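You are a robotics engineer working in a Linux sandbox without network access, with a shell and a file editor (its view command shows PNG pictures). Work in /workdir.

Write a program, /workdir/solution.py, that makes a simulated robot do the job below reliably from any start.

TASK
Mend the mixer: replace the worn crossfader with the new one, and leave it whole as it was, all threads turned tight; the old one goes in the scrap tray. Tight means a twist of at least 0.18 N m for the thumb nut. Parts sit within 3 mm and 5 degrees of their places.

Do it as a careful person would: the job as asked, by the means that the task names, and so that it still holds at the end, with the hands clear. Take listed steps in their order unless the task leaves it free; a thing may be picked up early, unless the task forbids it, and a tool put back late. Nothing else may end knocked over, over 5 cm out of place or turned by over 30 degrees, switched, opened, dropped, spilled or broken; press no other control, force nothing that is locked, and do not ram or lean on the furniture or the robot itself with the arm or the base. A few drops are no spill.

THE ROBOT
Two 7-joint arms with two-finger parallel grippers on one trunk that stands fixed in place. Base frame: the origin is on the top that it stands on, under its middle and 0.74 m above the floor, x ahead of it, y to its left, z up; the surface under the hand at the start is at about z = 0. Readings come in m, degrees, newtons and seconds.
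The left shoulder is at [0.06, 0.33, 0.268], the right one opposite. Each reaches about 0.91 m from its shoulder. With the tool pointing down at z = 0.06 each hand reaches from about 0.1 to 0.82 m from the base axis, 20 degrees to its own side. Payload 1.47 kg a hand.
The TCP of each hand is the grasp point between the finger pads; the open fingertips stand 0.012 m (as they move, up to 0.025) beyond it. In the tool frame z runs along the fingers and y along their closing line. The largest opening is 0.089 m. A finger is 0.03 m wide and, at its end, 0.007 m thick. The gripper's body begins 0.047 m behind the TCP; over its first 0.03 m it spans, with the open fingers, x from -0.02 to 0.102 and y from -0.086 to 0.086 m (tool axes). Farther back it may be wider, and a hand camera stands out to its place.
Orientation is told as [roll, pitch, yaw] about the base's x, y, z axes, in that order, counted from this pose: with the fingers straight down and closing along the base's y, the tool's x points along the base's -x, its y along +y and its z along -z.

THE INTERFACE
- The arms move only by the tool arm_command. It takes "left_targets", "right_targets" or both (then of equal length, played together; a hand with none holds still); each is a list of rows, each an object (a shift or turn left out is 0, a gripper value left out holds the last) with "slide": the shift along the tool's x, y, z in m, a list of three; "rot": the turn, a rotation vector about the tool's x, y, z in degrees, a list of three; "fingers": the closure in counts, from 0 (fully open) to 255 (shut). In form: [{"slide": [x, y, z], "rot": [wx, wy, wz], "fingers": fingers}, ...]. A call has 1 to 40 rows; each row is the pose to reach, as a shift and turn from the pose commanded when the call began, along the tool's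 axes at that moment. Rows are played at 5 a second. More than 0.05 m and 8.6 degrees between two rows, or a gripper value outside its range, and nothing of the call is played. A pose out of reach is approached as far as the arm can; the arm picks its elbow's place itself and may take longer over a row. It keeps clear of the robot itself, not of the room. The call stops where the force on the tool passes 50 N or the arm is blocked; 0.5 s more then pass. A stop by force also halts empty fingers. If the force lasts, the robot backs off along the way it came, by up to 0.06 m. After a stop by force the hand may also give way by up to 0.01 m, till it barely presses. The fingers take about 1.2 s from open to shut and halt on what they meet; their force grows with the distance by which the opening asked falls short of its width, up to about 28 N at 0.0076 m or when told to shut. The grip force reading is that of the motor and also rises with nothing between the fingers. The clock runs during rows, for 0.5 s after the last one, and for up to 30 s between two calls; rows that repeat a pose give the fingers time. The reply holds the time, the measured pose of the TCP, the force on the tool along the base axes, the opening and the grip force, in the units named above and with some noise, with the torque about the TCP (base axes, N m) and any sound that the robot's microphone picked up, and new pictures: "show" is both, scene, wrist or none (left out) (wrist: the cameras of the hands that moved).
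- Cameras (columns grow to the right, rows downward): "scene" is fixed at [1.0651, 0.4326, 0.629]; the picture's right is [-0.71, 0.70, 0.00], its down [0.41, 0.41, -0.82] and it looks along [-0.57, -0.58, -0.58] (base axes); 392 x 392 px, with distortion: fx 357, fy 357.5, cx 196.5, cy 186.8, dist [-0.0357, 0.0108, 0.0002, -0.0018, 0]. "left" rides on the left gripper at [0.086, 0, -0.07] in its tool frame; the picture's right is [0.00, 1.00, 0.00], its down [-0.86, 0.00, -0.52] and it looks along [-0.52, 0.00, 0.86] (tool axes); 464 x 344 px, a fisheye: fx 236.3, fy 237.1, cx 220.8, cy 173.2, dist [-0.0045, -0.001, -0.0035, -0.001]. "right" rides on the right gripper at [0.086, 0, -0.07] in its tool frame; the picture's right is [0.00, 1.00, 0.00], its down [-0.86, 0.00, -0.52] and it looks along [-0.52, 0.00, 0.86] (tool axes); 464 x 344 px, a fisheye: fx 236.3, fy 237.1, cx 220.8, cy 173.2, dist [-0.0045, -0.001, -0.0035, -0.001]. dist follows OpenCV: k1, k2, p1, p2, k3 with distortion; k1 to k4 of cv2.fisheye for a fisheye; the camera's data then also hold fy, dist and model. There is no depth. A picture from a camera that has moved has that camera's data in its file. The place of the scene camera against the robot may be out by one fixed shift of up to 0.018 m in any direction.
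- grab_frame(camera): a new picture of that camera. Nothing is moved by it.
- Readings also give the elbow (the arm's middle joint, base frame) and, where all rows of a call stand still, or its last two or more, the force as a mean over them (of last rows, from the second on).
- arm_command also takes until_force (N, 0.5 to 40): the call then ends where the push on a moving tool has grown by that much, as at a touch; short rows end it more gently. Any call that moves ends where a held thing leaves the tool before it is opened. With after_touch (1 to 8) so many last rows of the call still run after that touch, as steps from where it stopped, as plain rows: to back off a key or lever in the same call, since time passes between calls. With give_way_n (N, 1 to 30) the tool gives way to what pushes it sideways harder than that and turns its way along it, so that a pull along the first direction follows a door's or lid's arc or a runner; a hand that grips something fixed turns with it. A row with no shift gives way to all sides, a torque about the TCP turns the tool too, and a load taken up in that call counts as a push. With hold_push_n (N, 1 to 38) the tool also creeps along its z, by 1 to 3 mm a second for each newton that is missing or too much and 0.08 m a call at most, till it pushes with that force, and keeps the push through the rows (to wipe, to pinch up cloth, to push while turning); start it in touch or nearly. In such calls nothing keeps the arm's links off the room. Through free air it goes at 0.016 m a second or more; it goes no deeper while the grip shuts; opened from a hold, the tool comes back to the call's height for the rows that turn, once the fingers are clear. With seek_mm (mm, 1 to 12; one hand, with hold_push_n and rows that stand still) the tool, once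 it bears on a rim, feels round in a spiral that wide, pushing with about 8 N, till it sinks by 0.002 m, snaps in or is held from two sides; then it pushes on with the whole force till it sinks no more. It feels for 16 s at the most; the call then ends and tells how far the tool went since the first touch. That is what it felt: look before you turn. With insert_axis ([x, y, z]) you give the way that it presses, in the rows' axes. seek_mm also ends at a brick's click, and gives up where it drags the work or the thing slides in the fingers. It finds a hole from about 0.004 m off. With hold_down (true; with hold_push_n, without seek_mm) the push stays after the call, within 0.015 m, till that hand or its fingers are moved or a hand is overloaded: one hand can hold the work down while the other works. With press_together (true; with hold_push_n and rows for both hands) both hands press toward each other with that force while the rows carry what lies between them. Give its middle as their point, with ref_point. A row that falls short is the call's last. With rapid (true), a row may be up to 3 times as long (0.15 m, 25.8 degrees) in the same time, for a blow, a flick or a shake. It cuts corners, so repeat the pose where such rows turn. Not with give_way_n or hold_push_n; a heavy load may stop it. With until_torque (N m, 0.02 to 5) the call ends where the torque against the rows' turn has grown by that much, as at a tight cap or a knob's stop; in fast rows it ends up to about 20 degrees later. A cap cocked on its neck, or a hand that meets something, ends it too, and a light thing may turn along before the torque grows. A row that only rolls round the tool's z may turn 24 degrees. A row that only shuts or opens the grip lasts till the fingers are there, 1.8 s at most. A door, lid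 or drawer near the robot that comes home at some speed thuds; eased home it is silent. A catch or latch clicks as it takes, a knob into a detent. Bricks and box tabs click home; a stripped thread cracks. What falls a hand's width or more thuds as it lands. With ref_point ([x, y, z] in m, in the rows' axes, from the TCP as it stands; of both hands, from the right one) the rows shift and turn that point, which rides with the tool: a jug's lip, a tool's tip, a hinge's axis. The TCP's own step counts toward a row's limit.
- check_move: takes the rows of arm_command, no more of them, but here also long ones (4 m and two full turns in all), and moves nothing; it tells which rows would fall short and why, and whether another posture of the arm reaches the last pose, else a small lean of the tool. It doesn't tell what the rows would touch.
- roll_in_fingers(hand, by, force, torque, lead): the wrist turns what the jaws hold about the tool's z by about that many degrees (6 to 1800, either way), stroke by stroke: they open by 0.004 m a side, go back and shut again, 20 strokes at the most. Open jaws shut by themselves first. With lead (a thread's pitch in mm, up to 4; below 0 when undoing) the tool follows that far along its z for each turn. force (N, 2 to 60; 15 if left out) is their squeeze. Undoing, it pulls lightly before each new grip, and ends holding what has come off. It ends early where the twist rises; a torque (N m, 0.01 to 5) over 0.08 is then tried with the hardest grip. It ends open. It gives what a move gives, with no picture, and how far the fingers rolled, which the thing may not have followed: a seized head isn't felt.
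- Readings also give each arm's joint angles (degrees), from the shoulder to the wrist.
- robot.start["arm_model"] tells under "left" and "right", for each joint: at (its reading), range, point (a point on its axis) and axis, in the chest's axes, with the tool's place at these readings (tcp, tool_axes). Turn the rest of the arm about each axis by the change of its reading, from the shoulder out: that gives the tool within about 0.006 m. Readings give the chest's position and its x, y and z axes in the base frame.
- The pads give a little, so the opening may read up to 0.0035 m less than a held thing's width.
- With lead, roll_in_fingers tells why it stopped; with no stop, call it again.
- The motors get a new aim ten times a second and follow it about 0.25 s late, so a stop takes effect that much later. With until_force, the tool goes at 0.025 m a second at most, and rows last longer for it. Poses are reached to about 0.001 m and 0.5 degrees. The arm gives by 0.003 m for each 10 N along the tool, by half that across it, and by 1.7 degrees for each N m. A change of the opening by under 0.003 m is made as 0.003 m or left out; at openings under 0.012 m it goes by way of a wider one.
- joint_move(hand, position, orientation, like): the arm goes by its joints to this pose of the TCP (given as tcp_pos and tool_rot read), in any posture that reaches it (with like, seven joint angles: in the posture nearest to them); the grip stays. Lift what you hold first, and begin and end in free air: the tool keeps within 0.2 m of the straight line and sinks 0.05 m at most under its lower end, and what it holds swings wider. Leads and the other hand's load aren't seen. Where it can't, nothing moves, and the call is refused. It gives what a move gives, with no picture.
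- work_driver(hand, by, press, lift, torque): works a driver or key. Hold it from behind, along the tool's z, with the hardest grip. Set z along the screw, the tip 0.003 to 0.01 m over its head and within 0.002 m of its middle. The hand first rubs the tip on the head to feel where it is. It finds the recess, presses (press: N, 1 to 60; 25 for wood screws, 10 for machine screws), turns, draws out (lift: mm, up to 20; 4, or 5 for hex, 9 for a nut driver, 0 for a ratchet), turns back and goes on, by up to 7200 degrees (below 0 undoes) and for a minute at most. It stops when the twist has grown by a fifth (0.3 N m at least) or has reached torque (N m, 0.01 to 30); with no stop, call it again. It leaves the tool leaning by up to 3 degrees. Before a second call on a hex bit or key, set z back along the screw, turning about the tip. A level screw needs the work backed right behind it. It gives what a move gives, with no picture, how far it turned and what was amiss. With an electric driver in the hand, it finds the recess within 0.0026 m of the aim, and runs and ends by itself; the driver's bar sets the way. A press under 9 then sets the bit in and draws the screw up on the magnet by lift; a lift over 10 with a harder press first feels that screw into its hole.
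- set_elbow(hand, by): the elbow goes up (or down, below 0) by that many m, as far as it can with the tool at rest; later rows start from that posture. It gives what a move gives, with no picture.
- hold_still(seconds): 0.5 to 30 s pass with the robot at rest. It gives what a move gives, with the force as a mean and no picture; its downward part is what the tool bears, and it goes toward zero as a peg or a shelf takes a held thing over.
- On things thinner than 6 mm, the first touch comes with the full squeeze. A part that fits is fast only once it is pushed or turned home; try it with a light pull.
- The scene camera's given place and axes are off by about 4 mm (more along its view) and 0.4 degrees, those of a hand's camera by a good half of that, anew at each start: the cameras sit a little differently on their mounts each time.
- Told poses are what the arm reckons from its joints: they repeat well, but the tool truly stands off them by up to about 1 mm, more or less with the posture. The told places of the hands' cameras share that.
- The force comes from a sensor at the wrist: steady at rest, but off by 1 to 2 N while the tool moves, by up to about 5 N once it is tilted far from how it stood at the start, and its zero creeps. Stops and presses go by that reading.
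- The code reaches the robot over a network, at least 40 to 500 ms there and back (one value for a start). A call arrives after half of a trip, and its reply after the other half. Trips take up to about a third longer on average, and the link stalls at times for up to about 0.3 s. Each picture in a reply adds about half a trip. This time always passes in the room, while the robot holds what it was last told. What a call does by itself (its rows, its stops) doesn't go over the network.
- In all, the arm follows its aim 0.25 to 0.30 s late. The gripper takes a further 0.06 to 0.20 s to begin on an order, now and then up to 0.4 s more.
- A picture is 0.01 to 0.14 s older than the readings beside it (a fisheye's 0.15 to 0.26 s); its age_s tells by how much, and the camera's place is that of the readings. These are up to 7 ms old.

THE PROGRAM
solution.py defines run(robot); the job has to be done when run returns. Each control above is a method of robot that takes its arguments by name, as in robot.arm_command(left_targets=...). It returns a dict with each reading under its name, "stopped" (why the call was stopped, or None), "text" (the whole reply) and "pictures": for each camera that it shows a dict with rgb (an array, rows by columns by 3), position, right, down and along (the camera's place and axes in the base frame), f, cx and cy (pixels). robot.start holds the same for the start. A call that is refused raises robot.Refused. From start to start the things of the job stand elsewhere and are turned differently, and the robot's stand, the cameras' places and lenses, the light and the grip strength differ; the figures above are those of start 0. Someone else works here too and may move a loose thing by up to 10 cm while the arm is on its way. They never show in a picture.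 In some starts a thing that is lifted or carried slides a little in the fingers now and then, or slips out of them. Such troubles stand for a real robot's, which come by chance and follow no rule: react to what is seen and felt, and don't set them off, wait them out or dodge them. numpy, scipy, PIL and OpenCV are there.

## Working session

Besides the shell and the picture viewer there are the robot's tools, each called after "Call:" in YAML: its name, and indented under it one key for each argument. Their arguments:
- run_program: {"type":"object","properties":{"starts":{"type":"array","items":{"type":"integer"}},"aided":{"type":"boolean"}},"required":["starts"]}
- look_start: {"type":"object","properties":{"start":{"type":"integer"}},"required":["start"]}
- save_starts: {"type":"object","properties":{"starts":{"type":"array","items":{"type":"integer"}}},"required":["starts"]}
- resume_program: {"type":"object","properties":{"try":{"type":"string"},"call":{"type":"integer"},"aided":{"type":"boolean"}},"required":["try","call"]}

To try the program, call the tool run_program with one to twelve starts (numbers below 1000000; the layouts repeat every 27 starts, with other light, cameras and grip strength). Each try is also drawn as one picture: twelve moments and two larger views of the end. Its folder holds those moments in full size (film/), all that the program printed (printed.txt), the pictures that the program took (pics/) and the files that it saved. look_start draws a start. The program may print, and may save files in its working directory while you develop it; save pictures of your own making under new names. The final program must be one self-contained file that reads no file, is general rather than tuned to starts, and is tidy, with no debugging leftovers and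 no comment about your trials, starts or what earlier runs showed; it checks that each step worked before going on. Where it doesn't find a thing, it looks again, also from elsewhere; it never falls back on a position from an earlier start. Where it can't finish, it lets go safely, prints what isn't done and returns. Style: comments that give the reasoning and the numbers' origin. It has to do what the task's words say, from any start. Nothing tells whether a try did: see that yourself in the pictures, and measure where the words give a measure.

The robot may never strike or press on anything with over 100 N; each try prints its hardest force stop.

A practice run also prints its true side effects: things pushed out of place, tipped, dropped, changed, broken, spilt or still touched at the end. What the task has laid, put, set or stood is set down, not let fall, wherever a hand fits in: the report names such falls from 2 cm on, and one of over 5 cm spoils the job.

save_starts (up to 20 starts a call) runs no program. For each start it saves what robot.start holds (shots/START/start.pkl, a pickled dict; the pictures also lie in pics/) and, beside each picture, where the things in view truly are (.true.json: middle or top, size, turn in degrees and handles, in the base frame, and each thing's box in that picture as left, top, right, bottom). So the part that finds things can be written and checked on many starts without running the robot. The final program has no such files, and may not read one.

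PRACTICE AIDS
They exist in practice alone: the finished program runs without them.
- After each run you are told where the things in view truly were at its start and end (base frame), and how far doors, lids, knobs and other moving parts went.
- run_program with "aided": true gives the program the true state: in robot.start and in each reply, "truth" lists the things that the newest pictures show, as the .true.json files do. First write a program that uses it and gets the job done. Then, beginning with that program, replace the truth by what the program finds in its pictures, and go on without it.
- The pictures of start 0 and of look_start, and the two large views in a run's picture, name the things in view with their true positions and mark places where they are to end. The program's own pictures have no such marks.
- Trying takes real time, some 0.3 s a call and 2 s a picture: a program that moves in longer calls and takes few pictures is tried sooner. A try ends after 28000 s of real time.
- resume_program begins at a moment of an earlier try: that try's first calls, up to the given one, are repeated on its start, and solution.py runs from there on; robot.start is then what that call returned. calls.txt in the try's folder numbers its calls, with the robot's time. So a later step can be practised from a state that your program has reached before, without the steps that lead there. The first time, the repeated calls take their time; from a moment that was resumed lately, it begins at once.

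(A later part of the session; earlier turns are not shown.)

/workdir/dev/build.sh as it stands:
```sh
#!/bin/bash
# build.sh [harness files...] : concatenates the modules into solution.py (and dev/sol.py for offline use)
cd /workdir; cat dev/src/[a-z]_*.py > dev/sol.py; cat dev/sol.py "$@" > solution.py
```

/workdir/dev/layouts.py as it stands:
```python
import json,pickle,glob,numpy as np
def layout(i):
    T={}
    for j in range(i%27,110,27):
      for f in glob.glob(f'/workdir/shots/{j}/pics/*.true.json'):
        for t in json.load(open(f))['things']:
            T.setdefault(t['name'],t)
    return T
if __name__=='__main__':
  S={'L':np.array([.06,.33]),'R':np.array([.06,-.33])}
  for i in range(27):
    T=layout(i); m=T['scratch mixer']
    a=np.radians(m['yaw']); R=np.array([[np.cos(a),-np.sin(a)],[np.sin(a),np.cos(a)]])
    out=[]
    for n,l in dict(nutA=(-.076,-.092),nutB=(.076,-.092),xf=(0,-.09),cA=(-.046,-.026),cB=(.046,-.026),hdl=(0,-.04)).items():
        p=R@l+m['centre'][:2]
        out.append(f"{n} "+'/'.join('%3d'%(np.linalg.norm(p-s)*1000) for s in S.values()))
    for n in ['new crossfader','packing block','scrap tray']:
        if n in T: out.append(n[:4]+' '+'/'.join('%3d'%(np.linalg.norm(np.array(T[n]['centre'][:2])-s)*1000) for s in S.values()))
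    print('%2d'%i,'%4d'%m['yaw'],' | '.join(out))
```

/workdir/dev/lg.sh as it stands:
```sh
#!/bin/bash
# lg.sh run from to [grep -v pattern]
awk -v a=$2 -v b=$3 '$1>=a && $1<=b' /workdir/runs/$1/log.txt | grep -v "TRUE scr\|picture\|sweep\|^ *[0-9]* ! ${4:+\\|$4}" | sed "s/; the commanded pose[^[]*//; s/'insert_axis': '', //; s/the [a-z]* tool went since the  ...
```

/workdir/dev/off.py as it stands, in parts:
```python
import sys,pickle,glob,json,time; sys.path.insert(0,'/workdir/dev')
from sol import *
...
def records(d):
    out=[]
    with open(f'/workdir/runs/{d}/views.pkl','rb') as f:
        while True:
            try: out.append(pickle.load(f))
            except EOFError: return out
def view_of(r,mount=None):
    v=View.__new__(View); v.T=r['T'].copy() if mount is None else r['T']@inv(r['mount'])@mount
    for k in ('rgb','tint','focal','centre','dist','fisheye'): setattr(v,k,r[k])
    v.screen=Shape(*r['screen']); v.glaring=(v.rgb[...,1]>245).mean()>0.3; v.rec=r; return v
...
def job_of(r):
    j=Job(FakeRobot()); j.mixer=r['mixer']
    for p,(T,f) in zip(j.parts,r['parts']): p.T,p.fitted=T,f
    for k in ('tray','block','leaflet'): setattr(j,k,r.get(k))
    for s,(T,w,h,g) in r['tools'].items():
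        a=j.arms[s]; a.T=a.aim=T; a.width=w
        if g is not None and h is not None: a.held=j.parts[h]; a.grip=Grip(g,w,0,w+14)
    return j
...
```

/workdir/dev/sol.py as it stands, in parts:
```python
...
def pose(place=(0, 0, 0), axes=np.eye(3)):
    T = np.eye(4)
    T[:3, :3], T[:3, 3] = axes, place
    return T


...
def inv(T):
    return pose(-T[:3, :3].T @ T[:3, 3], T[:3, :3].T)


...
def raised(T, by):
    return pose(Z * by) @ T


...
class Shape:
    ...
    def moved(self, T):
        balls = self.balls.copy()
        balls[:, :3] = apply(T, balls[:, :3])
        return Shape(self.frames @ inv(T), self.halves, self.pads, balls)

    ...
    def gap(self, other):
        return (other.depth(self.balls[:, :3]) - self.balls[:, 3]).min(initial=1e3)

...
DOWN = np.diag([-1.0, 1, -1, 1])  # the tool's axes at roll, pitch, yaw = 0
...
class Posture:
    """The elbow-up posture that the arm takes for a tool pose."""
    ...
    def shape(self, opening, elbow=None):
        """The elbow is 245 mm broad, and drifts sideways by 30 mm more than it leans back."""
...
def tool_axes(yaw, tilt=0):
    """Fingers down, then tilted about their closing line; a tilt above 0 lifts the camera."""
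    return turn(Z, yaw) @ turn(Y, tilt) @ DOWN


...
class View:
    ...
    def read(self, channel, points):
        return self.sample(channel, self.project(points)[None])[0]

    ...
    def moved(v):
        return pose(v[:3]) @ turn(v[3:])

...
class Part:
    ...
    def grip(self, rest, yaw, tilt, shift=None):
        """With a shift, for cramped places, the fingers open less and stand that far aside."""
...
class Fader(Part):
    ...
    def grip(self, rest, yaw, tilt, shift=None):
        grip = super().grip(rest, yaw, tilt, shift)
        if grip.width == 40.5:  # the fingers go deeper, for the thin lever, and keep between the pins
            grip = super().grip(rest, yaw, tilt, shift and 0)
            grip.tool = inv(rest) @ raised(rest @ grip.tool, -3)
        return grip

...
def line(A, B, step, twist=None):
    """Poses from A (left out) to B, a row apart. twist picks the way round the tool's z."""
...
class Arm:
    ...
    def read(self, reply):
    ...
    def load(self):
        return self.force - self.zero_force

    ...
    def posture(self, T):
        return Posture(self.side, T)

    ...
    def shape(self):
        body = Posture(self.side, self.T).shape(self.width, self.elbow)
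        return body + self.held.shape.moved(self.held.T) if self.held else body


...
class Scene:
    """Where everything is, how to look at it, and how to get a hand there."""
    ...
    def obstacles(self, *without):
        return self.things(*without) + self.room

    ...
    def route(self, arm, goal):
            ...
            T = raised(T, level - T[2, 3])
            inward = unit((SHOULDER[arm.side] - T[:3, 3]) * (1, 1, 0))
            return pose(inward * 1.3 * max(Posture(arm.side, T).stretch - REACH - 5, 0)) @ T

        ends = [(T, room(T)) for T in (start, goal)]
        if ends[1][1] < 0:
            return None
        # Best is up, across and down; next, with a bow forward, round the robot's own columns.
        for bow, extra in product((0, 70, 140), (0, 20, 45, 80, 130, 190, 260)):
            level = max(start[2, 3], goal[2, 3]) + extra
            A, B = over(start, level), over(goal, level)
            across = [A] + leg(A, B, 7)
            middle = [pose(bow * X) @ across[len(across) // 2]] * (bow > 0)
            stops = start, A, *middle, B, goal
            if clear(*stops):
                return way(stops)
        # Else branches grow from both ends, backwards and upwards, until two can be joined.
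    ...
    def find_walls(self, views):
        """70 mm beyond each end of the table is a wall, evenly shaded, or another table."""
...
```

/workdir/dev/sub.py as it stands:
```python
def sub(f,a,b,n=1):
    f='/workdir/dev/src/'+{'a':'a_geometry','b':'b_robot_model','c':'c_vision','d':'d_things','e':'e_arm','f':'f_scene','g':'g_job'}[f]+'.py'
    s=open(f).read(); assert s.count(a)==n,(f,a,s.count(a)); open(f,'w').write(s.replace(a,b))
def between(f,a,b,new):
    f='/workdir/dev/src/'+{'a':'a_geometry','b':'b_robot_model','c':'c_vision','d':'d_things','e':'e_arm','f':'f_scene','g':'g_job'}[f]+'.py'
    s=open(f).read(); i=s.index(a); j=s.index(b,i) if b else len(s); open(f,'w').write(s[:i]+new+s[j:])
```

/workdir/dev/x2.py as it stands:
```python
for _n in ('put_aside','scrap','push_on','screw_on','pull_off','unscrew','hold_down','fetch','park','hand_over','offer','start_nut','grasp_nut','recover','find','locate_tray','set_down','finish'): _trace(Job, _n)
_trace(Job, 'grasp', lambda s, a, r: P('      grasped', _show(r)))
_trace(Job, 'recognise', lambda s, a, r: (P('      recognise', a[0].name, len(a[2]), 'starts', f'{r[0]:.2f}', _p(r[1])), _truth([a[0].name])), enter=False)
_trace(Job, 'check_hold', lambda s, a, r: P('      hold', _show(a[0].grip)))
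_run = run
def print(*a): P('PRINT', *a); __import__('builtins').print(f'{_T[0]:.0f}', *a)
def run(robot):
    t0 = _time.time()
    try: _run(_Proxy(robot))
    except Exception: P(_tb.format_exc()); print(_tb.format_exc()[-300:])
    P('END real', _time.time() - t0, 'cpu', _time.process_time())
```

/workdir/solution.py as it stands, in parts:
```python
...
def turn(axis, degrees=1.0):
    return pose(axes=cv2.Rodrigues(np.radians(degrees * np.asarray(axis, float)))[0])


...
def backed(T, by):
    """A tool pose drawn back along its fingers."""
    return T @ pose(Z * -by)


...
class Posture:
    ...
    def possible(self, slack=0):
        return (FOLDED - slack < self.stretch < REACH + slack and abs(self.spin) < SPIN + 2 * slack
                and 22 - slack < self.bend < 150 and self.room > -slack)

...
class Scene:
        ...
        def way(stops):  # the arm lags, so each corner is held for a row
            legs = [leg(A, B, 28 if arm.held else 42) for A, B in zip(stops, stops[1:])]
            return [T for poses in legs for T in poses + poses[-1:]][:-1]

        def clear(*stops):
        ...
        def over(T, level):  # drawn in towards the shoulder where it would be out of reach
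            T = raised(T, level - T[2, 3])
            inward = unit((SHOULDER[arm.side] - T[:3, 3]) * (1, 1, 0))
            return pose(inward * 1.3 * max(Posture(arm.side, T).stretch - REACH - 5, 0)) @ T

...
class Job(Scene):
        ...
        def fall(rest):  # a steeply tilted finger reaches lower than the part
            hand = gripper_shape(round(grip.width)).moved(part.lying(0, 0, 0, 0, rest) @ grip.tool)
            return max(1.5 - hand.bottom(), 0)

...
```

View /workdir/v/a.png

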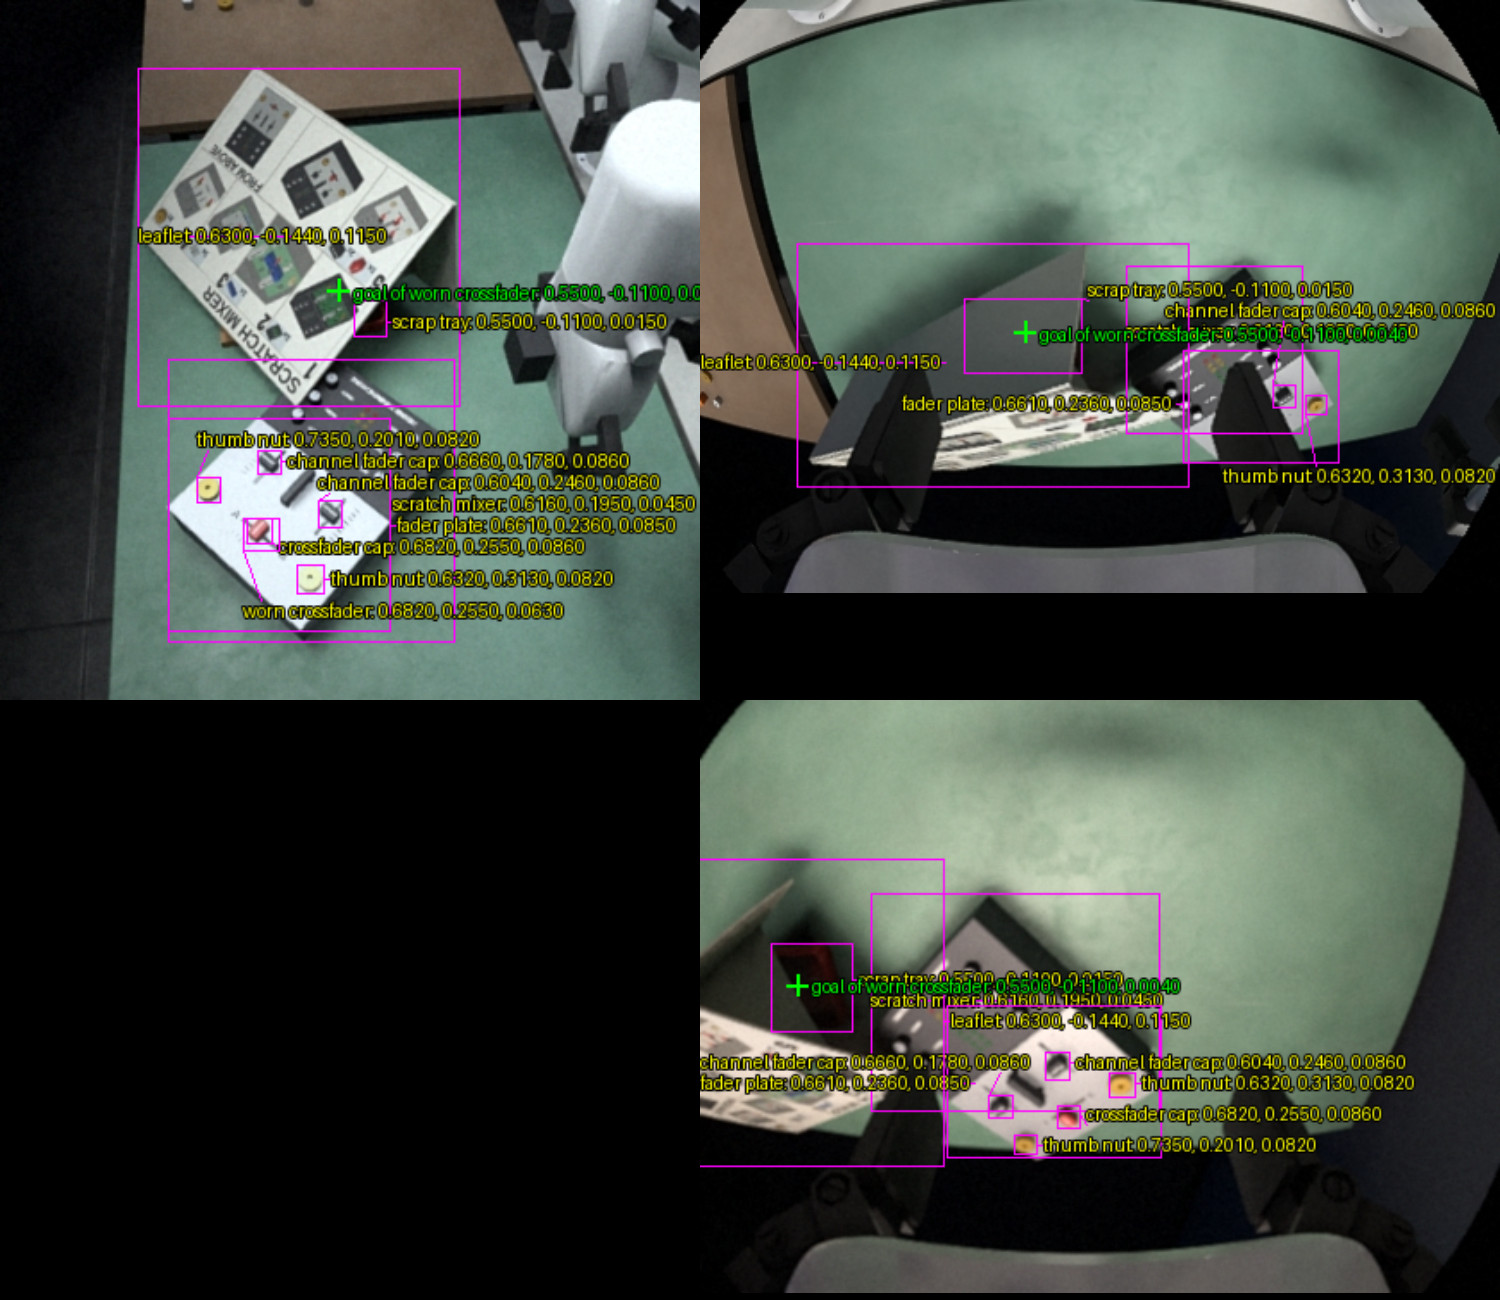

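```bash
cd /workdir; dev/build.sh dev/harness.py dev/x2.py
```

```text
(no output)
```

Call:
run_program:
  starts: [222,220,214,223,217,74]
  aided: true

```text
start 222: the program ran to its end; ended at 1049 s after 513 calls; force stops 0; side effects: none; picture: runs/042_start222/film.png
truly, at the start (base frame, m): scratch mixer middle [0.605, 0.097, 0.045], turned 75.0 degrees; fader plate middle [0.665, 0.081, 0.085], turned 75.0 degrees; new crossfader middle [0.783, -0.184, 0.009], turned 103.0 degrees; thumb nut middle [0.674, 0.0, 0.082], turned 75.0 degrees; thumb nut middle [0.713, 0.147, 0.082], turned 75.0 degrees; channel fader cap middle [0.618, 0.046, 0.086], turned 75.0 degrees; channel fader cap middle [0.642, 0.135, 0.086], turned 75.0 degrees; crossfader cap middle [0.692, 0.074, 0.086], turned 75.0 degrees; scrap top [0.587, -0.15, 0.004], turned 87.0 degrees; leaflet middle [0.306, -0.067, 0.133], turned 85.0 degrees; scrap tray middle [0.587, -0.15, 0.015], turned 87.0 degrees; packing block middle [0.7, -0.19, 0.007], turned 90.0 degrees
truly, at the end (base frame, m): scratch mixer middle [0.605, 0.097, 0.045], turned 75.0 degrees; fader plate middle [0.665, 0.082, 0.085], turned 75.0 degrees; new crossfader middle [0.692, 0.074, 0.063], turned 75.0 degrees; thumb nut middle [0.674, 0.0, 0.082], turned 72.0 degrees; thumb nut middle [0.713, 0.147, 0.082], turned 52.0 degrees; channel fader cap middle [0.618, 0.046, 0.086], turned 75.0 degrees; channel fader cap middle [0.642, 0.135, 0.086], turned 75.0 degrees; crossfader cap middle [0.692, 0.074, 0.086], turned 75.0 degrees; worn crossfader middle [0.573, -0.151, 0.013], turned 88.0 degrees; scrap top [0.587, -0.15, 0.004], turned 87.0 degrees
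1042 The crossfader is replaced.

start 220: the program ran to its end; ended at 1749 s after 880 calls; force stops 0; side effects: none; picture: runs/042_start220/film.png
truly, at the start (base frame, m): scratch mixer middle [0.658, 0.056, 0.045], turned 119.0 degrees; fader plate middle [0.712, 0.085, 0.085], turned 119.0 degrees; new crossfader middle [0.558, -0.146, 0.009], turned 18.0 degrees; thumb nut middle [0.775, 0.033, 0.082], turned 119.0 degrees; thumb nut middle [0.702, 0.167, 0.082], turned 119.0 degrees; channel fader cap middle [0.702, 0.028, 0.086], turned 119.0 degrees; channel fader cap middle [0.658, 0.109, 0.086], turned 119.0 degrees; crossfader cap middle [0.737, 0.099, 0.086], turned 119.0 degrees; scrap top [0.55, -0.31, 0.004], turned 90.0 degrees; leaflet middle [0.288, -0.024, 0.133], turned 83.0 degrees; scrap tray middle [0.55, -0.31, 0.015], turned 90.0 degrees
truly, at the end (base frame, m): scratch mixer middle [0.656, 0.057, 0.045], turned 119.0 degrees; fader plate middle [0.71, 0.086, 0.085], turned 119.0 degrees; new crossfader middle [0.735, 0.1, 0.063], turned 119.0 degrees; thumb nut middle [0.774, 0.035, 0.082], turned -141.0 degrees; thumb nut middle [0.699, 0.168, 0.082], turned 124.0 degrees; channel fader cap middle [0.701, 0.029, 0.086], turned 119.0 degrees; channel fader cap middle [0.656, 0.109, 0.086], turned -61.0 degrees; crossfader cap middle [0.735, 0.101, 0.086], turned 120.0 degrees; worn crossfader middle [0.542, -0.314, 0.013], turned -88.0 degrees; scrap top [0.55, -0.31, 0.004], turned 90.0 degrees; scrap tray middle [0.55, -0.31, 0.015], turned 90.0 degrees
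866 Trying again: the thumb nut slipped from the fingers
1275 Trying again: the channel fader cap slipped from the fingers
1743 The crossfader is replaced.

start 214: the program ran to its end; ended at 1650 s after 663 calls; force stops 0; side effects: none; picture: runs/042_start214/film.png
truly, at the start (base frame, m): scratch mixer middle [0.231, -0.105, 0.045], turned -97.0 degrees; fader plate middle [0.169, -0.098, 0.085], turned -97.0 degrees; new crossfader middle [0.123, 0.211, 0.009], turned 34.0 degrees; thumb nut middle [0.149, -0.018, 0.082], turned -97.0 degrees; thumb nut middle [0.13, -0.169, 0.082], turned -97.0 degrees; channel fader cap middle [0.211, -0.056, 0.086], turned -97.0 degrees; channel fader cap middle [0.199, -0.148, 0.086], turned -97.0 degrees; crossfader cap middle [0.141, -0.094, 0.086], turned -97.0 degrees; worn crossfader middle [0.141, -0.094, 0.063], turned -97.0 degrees; scrap top [0.25, 0.11, 0.004], turned -90.0 degrees; leaflet middle [0.515, -0.169, 0.133], turned -91.0 degrees; scrap tray middle [0.25, 0.11, 0.015], turned -90.0 degrees; packing block middle [0.1, 0.09, 0.007], turned -90.0 degrees
truly, at the end (base frame, m): scratch mixer middle [0.23, -0.108, 0.045], turned -96.0 degrees; fader plate middle [0.169, -0.101, 0.085], turned -96.0 degrees; new crossfader middle [0.14, -0.099, 0.063], turned -96.0 degrees; thumb nut middle [0.146, -0.023, 0.082], turned -134.0 degrees; thumb nut middle [0.13, -0.174, 0.082], turned 32.0 degrees; channel fader cap middle [0.208, -0.06, 0.086], turned -96.0 degrees; channel fader cap middle [0.199, -0.151, 0.086], turned -96.0 degrees; crossfader cap middle [0.14, -0.099, 0.086], turned -96.0 degrees; worn crossfader middle [0.252, 0.116, 0.028], turned -88.0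 degrees; scrap top [0.25, 0.11, 0.004], turned -90.0 degrees; leaflet middle [0.515, -0.169, 0.133], turned -91.0 degrees
888 Trying again: the new crossfader slipped from the fingers
1303 Trying again: the nut does not take on its stud
1640 The crossfader is replaced.

start 223: the program ran to its end; ended at 1526 s after 745 calls; force stops 0; side effects: none; picture: runs/042_start223/film.png
truly, at the start (base frame, m): scratch mixer middle [0.63, 0.019, 0.045], turned 131.0 degrees; fader plate middle [0.677, 0.06, 0.085], turned 131.0 degrees; new crossfader middle [0.62, -0.251, 0.009], turned 1.0 degrees; thumb nut middle [0.749, 0.022, 0.082], turned 131.0 degrees; thumb nut middle [0.65, 0.137, 0.082], turned 131.0 degrees; channel fader cap middle [0.679, 0.001, 0.086], turned 131.0 degrees; channel fader cap middle [0.619, 0.071, 0.086], turned 131.0 degrees; crossfader cap middle [0.698, 0.078, 0.086], turned 131.0 degrees; scrap top [0.55, -0.41, 0.004], turned 90.0 degrees; leaflet middle [0.293, -0.045, 0.133], turned 83.0 degrees
truly, at the end (base frame, m): scratch mixer middle [0.627, 0.021, 0.045], turned 132.0 degrees; fader plate middle [0.674, 0.062, 0.085], turned 132.0 degrees; new crossfader middle [0.695, 0.081, 0.063], turned 132.0 degrees; thumb nut middle [0.747, 0.026, 0.082], turned -178.0 degrees; thumb nut middle [0.646, 0.139, 0.082], turned 27.0 degrees; channel fader cap middle [0.677, 0.004, 0.086], turned 132.0 degrees; channel fader cap middle [0.616, 0.073, 0.086], turned 132.0 degrees; crossfader cap middle [0.695, 0.081, 0.086], turned 132.0 degrees; worn crossfader middle [0.547, -0.412, 0.013], turned -87.0 degrees; scrap top [0.55, -0.41, 0.004], turned 90.0 degrees; scrap tray middle [0.55, -0.41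, 0.015], turned 90.0 degrees; packing block middle [0.7, -0.39, 0.007], turned 90.0 degrees
950 Trying again: the fingers did not close on the fader plate
1516 The crossfader is replaced.

start 217: the program ran to its end; ended at 1133 s after 499 calls; force stops 0; side effects: none; picture: runs/042_start217/film.png
truly, at the start (base frame, m): scratch mixer middle [0.601, 0.231, 0.045], turned 136.0 degrees; fader plate middle [0.644, 0.275, 0.085], turned 136.0 degrees; new crossfader middle [0.629, -0.334, 0.009], turned -121.0 degrees; thumb nut middle [0.72, 0.244, 0.082], turned 136.0 degrees; thumb nut middle [0.611, 0.35, 0.082], turned 136.0 degrees; channel fader cap middle [0.652, 0.217, 0.086], turned 136.0 degrees; channel fader cap middle [0.586, 0.281, 0.086], turned 136.0 degrees; crossfader cap middle [0.664, 0.295, 0.086], turned 136.0 degrees; scrap top [0.569, -0.14, 0.004], turned 41.0 degrees; leaflet middle [0.274, 0.012, 0.133], turned 88.0 degrees; scrap tray middle [0.569, -0.14, 0.015], turned 41.0 degrees
truly, at the end (base frame, m): scratch mixer middle [0.6, 0.231, 0.045], turned 136.0 degrees; fader plate middle [0.643, 0.276, 0.085], turned 136.0 degrees; new crossfader middle [0.663, 0.296, 0.063], turned 136.0 degrees; thumb nut middle [0.719, 0.245, 0.082], turned 151.0 degrees; thumb nut middle [0.609, 0.35, 0.082], turned 117.0 degrees; channel fader cap middle [0.652, 0.218, 0.086], turned 136.0 degrees; channel fader cap middle [0.585, 0.282, 0.086], turned 136.0 degrees; crossfader cap middle [0.663, 0.296, 0.086], turned 136.0 degrees; worn crossfader middle [0.571, -0.141, 0.028], turned 40.0 degrees; scrap top [0.569, -0.14, 0.004], turned 41.0 degrees
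1127 The crossfader is replaced.

start 74: the program ran to its end; ended at 1217 s after 590 calls; force stops 0; side effects: none; picture: runs/042_start74/film.png
truly, at the start (base frame, m): scratch mixer middle [0.638, 0.173, 0.045], turned 38.0 degrees; fader plate middle [0.676, 0.124, 0.085], turned 38.0 degrees; new crossfader middle [0.59, -0.047, 0.009], turned 175.0 degrees; thumb nut middle [0.635, 0.054, 0.082], turned 38.0 degrees; thumb nut middle [0.755, 0.147, 0.082], turned 38.0 degrees; channel fader cap middle [0.618, 0.124, 0.086], turned 38.0 degrees; channel fader cap middle [0.69, 0.181, 0.086], turned 38.0 degrees; crossfader cap middle [0.694, 0.102, 0.086], turned 38.0 degrees; scrap top [0.55, -0.21, 0.004], turned 90.0 degrees; leaflet middle [0.283, 0.01, 0.133], turned 89.0 degrees; scrap tray middle [0.55, -0.21, 0.015], turned 90.0 degrees
truly, at the end (base frame, m): scratch mixer middle [0.638, 0.174, 0.045], turned 38.0 degrees; fader plate middle [0.677, 0.126, 0.085], turned 38.0 degrees; new crossfader middle [0.694, 0.103, 0.063], turned 38.0 degrees; thumb nut middle [0.635, 0.055, 0.082], turned 33.0 degrees; thumb nut middle [0.754, 0.149, 0.082], turned -111.0 degrees; channel fader cap middle [0.618, 0.125, 0.086], turned 38.0 degrees; channel fader cap middle [0.69, 0.182, 0.086], turned 39.0 degrees; crossfader cap middle [0.694, 0.103, 0.086], turned 38.0 degrees; worn crossfader middle [0.532, -0.21, 0.013], turned -92.0 degrees; scrap top [0.55, -0.21, 0.004], turned 90.0 degrees
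1211 The crossfader is replaced.
```

```bash
cd /workdir; dev/lg.sh 042_start220 116 132 | cut -c1-130 | head -24; echo; dev/lg.sh 042_start220 845 867 | cut -c1-150 | tail -14; echo; dev/lg.sh 042_start220 1262 1276 | cut -c1-150 | tail -10; echo; dev/lg.sh 042_start214 1235 1304 | cut -c1-170 | tail -42
```

```text
 116 #68 l 3r (735.0 101.5 108.6) (0 8 118) F(5.0 -0.7 0.5) Tz -0.06 w22.0 j7 -50 
 118 #69 l 2r (734.3 101.3 128.8) (0 8 119) F(0.4 0.1 0.0) Tz 0.00 w22.0 j7 -49 [('heard', 'pop')]
 120 #70 l 3r (734.6 101.4 151.3) (-0 8 119) F(-0.1 -0.3 0.1) Tz 0.01 w22.0 j7 -49 
 120 > park left
 120 parking left crossfader cap grip(w22 (-0.0 -2.6 22.0) z(0.00 0.14 -0.99)) (680.0 440.0 8.5) yaw -151.4 cpu 0.1
 120 > set_down left (680.0 440.0 8.5) yaw -151.4
 123 #71 l 9r (696.3 337.7 152.2) (-0 8 118) F(0.4 0.4 0.5) Tz -0.01 w22.0 j7 -72 
 124 #72 l 6r (679.0 442.4 129.3) (-0 8 118) F(0.0 -0.4 0.6) Tz 0.00 w22.0 j7 -83 
 126 #73 l 3r (679.5 443.1 56.8) (-0 8 118) F(0.3 0.5 0.0) Tz 0.00 w22.0 j7 -86 
 128 #74 l 13r (679.8 442.4 31.3) (-0 8 118) F(0.5 0.1 0.5) Tz -0.01 w22.0 j7 -87 {'until_force': 3.5} row 10: TOUCH
 130 #75 l 1r (679.8 442.4 31.2) (-0 8 118) F(0.3 0.2 0.2) Tz -0.01 w36.4 j7 -87 
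 131 #76 l 3r (677.3 446.8 61.1) (-0 8 119) F(0.2 0.2 0.0) Tz -0.01 w36.4 j7 -86 
 131 > put_aside channel fader cap
 131 > pull_off channel fader cap

 859 #423 l 1r (714.7 374.4 31.4) (0 24 -136) F(0.3 -0.2 -1.2) Tz 0.02 w25.2 j7 57 
 859 grasped grip(w25 (4.3 -2.5 23.9) z(-0.35 0.20 -0.91))
 860 #424 l 3r (714.7 374.2 56.0) (0 24 -136) F(0.0 0.3 -1.9) Tz -0.01 w25.2 j7 56 
 860 > offer left (-76.0 -92.0 82.5) yaw 110.0
 862 #425 l 8r (731.6 270.1 127.9) (-0 24 -144) F(0.2 0.5 -1.9) Tz -0.01 w25.2 j7 55 
 863 #426 l 9r (742.4 196.9 128.0) (-0 23 -149) F(-0.1 -0.5 -1.2) Tz 0.03 w0.0 j7 55 row 3: the held thing left the tool[('heard', 'thud')]
 863 > recover
 865 #427 l 1r (742.5 197.6 128.7) (-0 23 -149) F(-0.2 0.1 -1.2) Tz -0.01 w38.8 j7 55 
 866 #428 l 3r (732.3 191.1 156.0) (-0 23 -149) F(-0.2 0.1 -1.2) Tz 0.00 w38.8 j7 56 
 866 PRINT Trying again: the thumb nut slipped from the fingers
 866 > screw_on thumb nut
 866 > start_nut thumb nut
 866 > fetch thumb nut function
 866 > find thumb nut left (755.0 204.5 28.2) yaw 30.9 up (0.00 0.00 -1.00)

1269 > offer left (46.0 -26.0 86.5) yaw 0.0
1271 #583 l 6r (600.6 367.9 129.2) (0 0 -151) F(0.0 1.1 -0.8) Tz 0.01 w22.0 j7 22 
1273 #584 l 6r (633.1 213.6 128.6) (0 0 -150) F(0.2 0.4 -0.7) Tz 0.01 w0.0 j7 38 row 6: the held thing left the tool[('heard', 'thud')]
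1273 > recover
1274 #585 l 1r (633.5 213.8 128.4) (0 0 -150) F(0.4 0.4 -0.8) Tz 0.00 w36.0 j7 38 
1275 #586 l 3r (632.9 214.0 158.3) (0 0 -150) F(0.4 0.3 -0.8) Tz 0.00 w36.0 j7 39 
1275 PRINT Trying again: the channel fader cap slipped from the fingers
1275 > push_on channel fader cap
1275 > fetch channel fader cap function
1275 > find channel fader cap left (634.4 214.3 28.1) yaw 119.6 up (0.00 0.00 -1.00)

1238 #516 r 10r (176.1 -529.0 231.4) (12 -18 108) F(0.4 -0.2 0.4) Tz -0.05 w24.8 j7 25 
1240 #517 r 10r (285.9 -569.0 355.5) (13 -24 120) F(0.4 0.1 0.3) Tz -0.02 w24.8 j7 16 
1243 #518 r 10r (309.6 -372.5 503.4) (4 3 -161) F(0.1 -0.1 0.4) Tz -0.05 w24.8 j7 -27 
1246 #519 r 10r (333.0 -174.9 649.9) (31 -21 -91) F(0.4 -0.1 0.6) Tz -0.07 w24.8 j7 -69 
1249 #520 r 10r (295.7 -121.9 555.2) (19 -15 -57) F(0.5 0.0 0.0) Tz -0.07 w24.8 j7 -91 
1250 #521 r set_elbow (295.9 -121.8 555.0) (19 -15 -57) F(0.3 0.3 0.2) Tz -0.08 w24.8 j7 -86 {'by': (0.009546194405726965)} 
1253 #522 r 10r (230.4 -106.1 367.4) (8 -2 -46) F(0.1 0.0 0.3) Tz -0.05 w24.8 j7 -88 EL-427 
1256 #523 r 10r (147.6 -145.1 166.4) (2 -12 -32) F(0.2 0.0 0.7) Tz -0.05 w24.8 j7 -87 EL-501 
1258 #524 r set_elbow (147.8 -145.0 166.6) (2 -12 -32) F(0.4 0.1 0.6) Tz -0.06 w24.8 j7 -74 EL-527 {'by': (0.024202165792192316)} 
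1259 #525 r 2r (125.8 -169.7 128.7) (0 -16 -27) F(0.4 -0.3 0.1) Tz -0.04 w24.8 j7 -71 J1=74 EL-548 
1260 #526 r set_elbow (126.3 -169.5 128.8) (-0 -16 -27) F(0.3 0.2 0.3) Tz -0.06 w24.8 j7 -68 J1=78 EL-550 {'by': (0.008106775441796629)} 
1260 view 41 right
1260 mixer (232.1 -104.2 0.0) yaw -97.0 share 0.72 n 123 
1262 #528 r 1r (128.6 -167.6 119.8) (-0 -16 -27) F(-0.2 0.2 0.5) Tz -0.04 w24.8 j7 -67 J1=78 EL-542 
1263 #529 r 1r (128.9 -166.9 119.9) (-0 -16 -27) F(-0.4 -0.8 1.6) Tz -0.07 w24.8 j7 -67 J1=78 EL-540 
1264 #530 r 6r (129.0 -166.4 120.0) (-0 -16 -27) F(-0.3 0.1 1.3) Tz -0.05 w24.8 j7 -67 J1=78 EL-540 {'until_force': 3.5} row 2: TOUCH
1270 #531 r 5r (128.2 -168.7 116.1) (-1 -17 -27) F(0.2 -0.3 2.1) Tz -0.07 w24.8 j7 -66 J1=78 EL-538 {'hold_push_n': 5, 'seek_mm': 4, 'insert_axis': ''} row 5: SANK[('went
1272 #532 r 4r (127.8 -169.1 130.8) (-1 -17 -27) F(0.0 0.1 0.5) Tz -0.06 w24.8 j7 -67 J1=78 EL-545 
1272 > offer right (76.0 -92.0 82.5) yaw 10.0
1273 #533 r 3r (128.4 -166.4 128.5) (0 -16 -27) F(0.2 -0.2 0.3) Tz -0.05 w24.8 j7 -67 J1=78 EL-545 
1273 view 42 right
1273 mixer (232.4 -105.6 0.0) yaw -97.0 share 0.70 n 118 
1275 #535 r 1r (129.2 -168.5 119.8) (0 -16 -27) F(0.1 -0.1 0.6) Tz -0.05 w24.8 j7 -67 J1=78 EL-544 
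1276 #536 r 6r (129.3 -168.1 120.1) (0 -16 -27) F(0.1 -0.2 1.3) Tz -0.05 w24.8 j7 -67 J1=78 EL-543 {'until_force': 3.5} row 2: TOUCH
1285 #537 r 5r (129.8 -171.0 115.7) (-0 -15 -27) F(0.0 0.9 1.5) Tz -0.06 w24.8 j7 -68 J1=77 EL-545 {'hold_push_n': 5, 'seek_mm': 4, 'insert_axis': ''} row 5: SANK[('went'
1286 #538 r 3r (129.7 -170.7 130.9) (-0 -16 -27) F(0.0 0.1 0.7) Tz -0.05 w24.8 j7 -68 J1=78 EL-550 
1286 > offer right (76.0 -92.0 82.5) yaw 10.0
1288 #539 r 3r (128.6 -168.4 128.9) (0 -16 -27) F(0.2 0.1 0.6) Tz -0.05 w24.8 j7 -68 J1=78 EL-548 
1288 view 43 right
1288 mixer (233.1 -106.7 0.0) yaw -96.2 share 0.67 n 112 
1289 #541 r 1r (130.8 -170.7 120.3) (0 -16 -26) F(-0.3 -0.5 0.3) Tz -0.02 w24.8 j7 -68 J1=78 EL-548 
1290 #542 r 1r (130.8 -170.6 119.8) (0 -16 -26) F(0.4 -0.5 2.7) Tz -0.04 w24.8 j7 -68 J1=78 EL-549 
1292 #543 r 6r (130.3 -171.5 119.4) (0 -16 -26) F(-0.3 -0.3 0.8) Tz -0.05 w24.8 j7 -68 J1=78 EL-549 {'until_force': 3.5} row 2: TOUCH
1300 #544 r 5r (130.7 -174.0 115.9) (0 -15 -26) F(-0.1 0.5 1.6) Tz -0.04 w24.8 j7 -69 J1=78 EL-553 {'hold_push_n': 5, 'seek_mm': 4, 'insert_axis': ''} row 5: SANK[('went'
1301 #545 r 4r (130.5 -173.8 131.0) (0 -16 -26) F(-0.5 0.1 0.6) Tz -0.04 w24.8 j7 -70 J1=78 EL-559 
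1301 > recover
1303 #546 r 4r (130.4 -174.7 161.3) (0 -16 -26) F(-0.2 -0.2 0.4) Tz -0.04 w24.8 j7 -71 J1=78 EL-565 
1303 PRINT Trying again: the nut does not take on its stud
1303 > screw_on thumb nut
1303 > park right
1303 parking right thumb nut grip(w25 (-1.6 -2.8 24.1) z(0.14 0.24 -0.96)) (290.0 -300.0 7.5) yaw 154.1 cpu 0.1
1303 > set_down right (290.0 -300.0 7.5) yaw 154.1
```

```bash
cd /workdir; cat > /tmp/r.py <<'EOF'
import sys; sys.path.insert(0,'/workdir/dev')
from off import *
import sol, inspect, textwrap
R=records('042_start214'); j=job_of(R[41]); arm=j.arms['right']; goal=arm.T.copy()
j.find_walls([view_of(r) for r in R[:3]]) if 0 else None
start=pose((184,-533,56),Rotation.from_euler('xyz',(0,-16,108),degrees=True).as_matrix())@DOWN
arm.T=arm.aim=start; j.arms['left'].T=j.arms['left'].aim=pose((480,500,380))@tool_axes(180)
for a in j.arms.values(): a.elbow=a.posture(a.T).elbow
print(arm.held.name,arm.posture(start).spin,arm.posture(goal).spin)
src=textwrap.dedent(inspect.getsource(Scene.route))
for bows in ((0,70,140),(0,70,140,210),(0,100,200,280)):
    d={}; exec(src.replace('(0, 70, 140)',str(bows)),sol.__dict__,d); t=time.time()
    p=d['route'](j,arm,goal); print(bows,len(p),round(max(T[2,3] for T in p)),round(max(T[0,3] for T in p)),round(time.time()-t,1))
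EOF
OMP_NUM_THREADS=1 python3 /tmp/r.py; grep -h "END" runs/042*/log.txt; python3 - <<'EOF'
import re,glob
for f in sorted(glob.glob('/workdir/runs/042*/log.txt')):
    t=open(f).read().split('> screw_on')[1:]; out=[]
    for s in t:
        s=s.split('> push_on')[0]; v=[float(x) for x in re.findall(r' 2r .*Tz (-?\d\.\d\d)',s)]
        out.append(max(v,default=0))
    print(f.split('/')[3],out)
EOF
```

```text
thumb nut -7.917034454232328 62.301026062325846
(0, 70, 140) 72 695 340 1.8
(0, 70, 140, 210) 72 695 340 1.9
(0, 100, 200, 280) 72 695 340 2.0
1650 END real 2313.812268972397 cpu 82.321963217
1132 END real 1716.5584998130798 cpu 40.647463668
1749 END real 2476.7668080329895 cpu 103.196423583
1048 END real 1521.3809435367584 cpu 44.277154783
1526 END real 2245.7526597976685 cpu 50.698703823
1217 END real 2118.2999715805054 cpu 40.433140606
042_start214 [0.28, -0.04, 0.25]
042_start217 [0.29, 0.3]
042_start220 [0, 0.31, 0.28]
042_start222 [0.28, 0.3]
042_start223 [0.26, 0.26]
042_start74 [0.33, 0.27]
```

```bash
cd /workdir; cat >> /tmp/r.py <<'EOF'
obs=j.obstacles()+j.arms['left'].shape(); load=arm.held.shape.moved(inv(arm.grip.tool))
def info(T):
    p=Posture('right',T); return np.round(T[:3,3]),round(p.stretch),round(p.room),round((p.shape(arm.width)+load.moved(T)).gap(obs)),round(p.spin)
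for z in (0,45,130,260): print('goal',info(raised(goal,z)),'start',info(raised(start,73+z)))
A,B=raised(start,73+130),raised(goal,130)
tw=arm.posture(A).spin-arm.posture(B).spin; L=line(A,B,7,tw); M=pose(200*X)@L[len(L)//2]
for U,V in ((A,M),(M,B)):
    for T in line(U,V,7,arm.posture(U).spin-arm.posture(V).spin)[::6]: print(info(T))
EOF
sed -i 's/^for bows in .*/for bows in ():/' /tmp/r.py; OMP_NUM_THREADS=1 python3 /tmp/r.py
```

```text
thumb nut -7.917034454232328 62.301026062325846
goal (array([ 126., -170.,  129.]), 160, 27, 16, 62) start (array([ 184., -533.,  129.]), 260, 169, 28, -9)
goal (array([ 126., -170.,  174.]), 193, 17, 28, 64) start (array([ 184., -533.,  174.]), 284, 160, 28, -9)
goal (array([ 126., -170.,  259.]), 266, -1, 28, 67) start (array([ 184., -533.,  259.]), 340, 142, 28, -10)
goal (array([ 126., -170.,  389.]), 386, -28, 28, 71) start (array([ 184., -533.,  389.]), 444, 116, 28, -11)
(array([ 189., -528.,  259.]), 337, 142, 28, -8)
(array([ 217., -497.,  259.]), 322, 138, 28, 4)
(array([ 246., -466.,  259.]), 310, 135, 28, 14)
(array([ 274., -435.,  259.]), 302, 133, 28, 24)
(array([ 302., -404.,  259.]), 299, 135, 21, 33)
(array([ 331., -374.,  259.]), 300, 139, -12, 43)
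(array([ 349., -344.,  259.]), 300, 135, -19, 53)
(array([ 317., -318.,  259.]), 274, 89, -19, 61)
(array([ 284., -293.,  259.]), 254, 62, 28, 67)
(array([ 251., -267.,  259.]), 242, 37, 28, 71)
(array([ 219., -242.,  259.]), 240, 21, 28, 77)
(array([ 186., -216.,  259.]), 246, 16, 28, 76)
(array([ 153., -191.,  259.]), 255, 8, 28, 69)
```

```bash
cd /workdir; cat > /tmp/ed.py <<'EOF'
import sys; sys.path.insert(0,'/workdir/dev')
from sub import *
between('f', "        # Best is up, across and down; next", "    def travel", '''        lowest = max(start[2, 3], goal[2, 3])
        for level in lowest + np.array([0, 20, 45, 80, 130, 190, 260]):  # best is up, across and down
            stops = start, over(start, level), over(goal, level), goal
            if clear(*stops):
                return way(stops)
        # Else branches grow from both ends, backwards and upwards, until two can be joined.
        # At first they keep low, so that what slips has not far to fall.
        chance, trees = np.random.default_rng(0), ([[start]], [[goal]])
        for k in range(1000):
            tree = trees[k % 2]
            branch = tree[int(len(tree) * chance.random() ** 2)]
            T = (pose(chance.normal((0, 0, 30), 50)) @ backed(branch[-1], chance.uniform(0, 120))
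                 @ turn(chance.normal(0, 8, 3)))
            T[2, 3] = min(T[2, 3], lowest + 100 + k / 2)
            if Posture(arm.side, T).possible(slack=7) and clear(branch[-1], T):
                tree.append(branch + [T])
                for other in trees[1 - k % 2][:1] + trees[1 - k % 2][-4:]:
                    head, tail = (other, tree[-1]) if k % 2 else (tree[-1], other)
                    if clear(head[-1], tail[-1]):
                        return way(head + tail[::-1])
        return None

''')
EOF
python3 /tmp/ed.py; dev/build.sh; cp dev/bak/final_a.py solution.py; sed -i '/^obs=/,$d; s/^for bows in .*/for bows in range(6):/; s/src.replace(.(0, 70, 140).,str(bows))/src.replace("default_rng(0)",f"default_rng({bows})")/' /tmp/r.py; OMP_NUM_THREADS=1 python3 /tmp/r.py; OMP_NUM_THREADS=1 timeout 500 python3 dev/mock.py 25 3 4 6
```

```text
thumb nut -7.917034454232328 62.301026062325846
0 72 411 340 16.7
1 50 251 453 1.2
2 69 323 424 6.8
3 65 357 430 12.4
4 71 296 450 5.4
5 57 257 306 2.4
3 ok 911s cpu 30 | h20s440(-28,25) L|^480 h35s419(-28,55) R|^480 h35s460(85,55) L|<270> R|<270> L|L|h20s440(-28,25) L ^480|R32x R8e ^480 L @530,279,89|L|<270> R|<270> L|L|R|L
25 ok 1166s cpu 35 | h35s241(-28,55) L|^556 h50s223(-40,-120) R|^488 ^480 h65s205(85,25) L|<270> L|<150> R-8|L|h20s400(28,25) ^484 R|L-32x L-8e ^480 R @390,209,89|L|<270> L|<150> R-8|L|R|L
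6 ok 851s cpu 29 | h20s500(-28,25) L|^480 h35s477(-28,55) L|L|<270> R|<270> L|L|h20s500(-28,25) L ^480|R16e L @459,280,89|L|<270> R|<270> L|L|L|L
4 ok 1114s cpu 27 | ^480 h20s547(-28,25) L8|^480 h35s493(0,55) L8|L|<80> L24|<270> L|L|^480 h20s547(-28,25) L8 Re @459,-280,90|Re L8 @459,-280,90|L|<80> L24|<270> L|L|L8|L8
```

```bash
cd /workdir; cp -r dev/src dev/bak/src043; dev/build.sh dev/harness.py dev/x2.py
```

```text
(no output)
```

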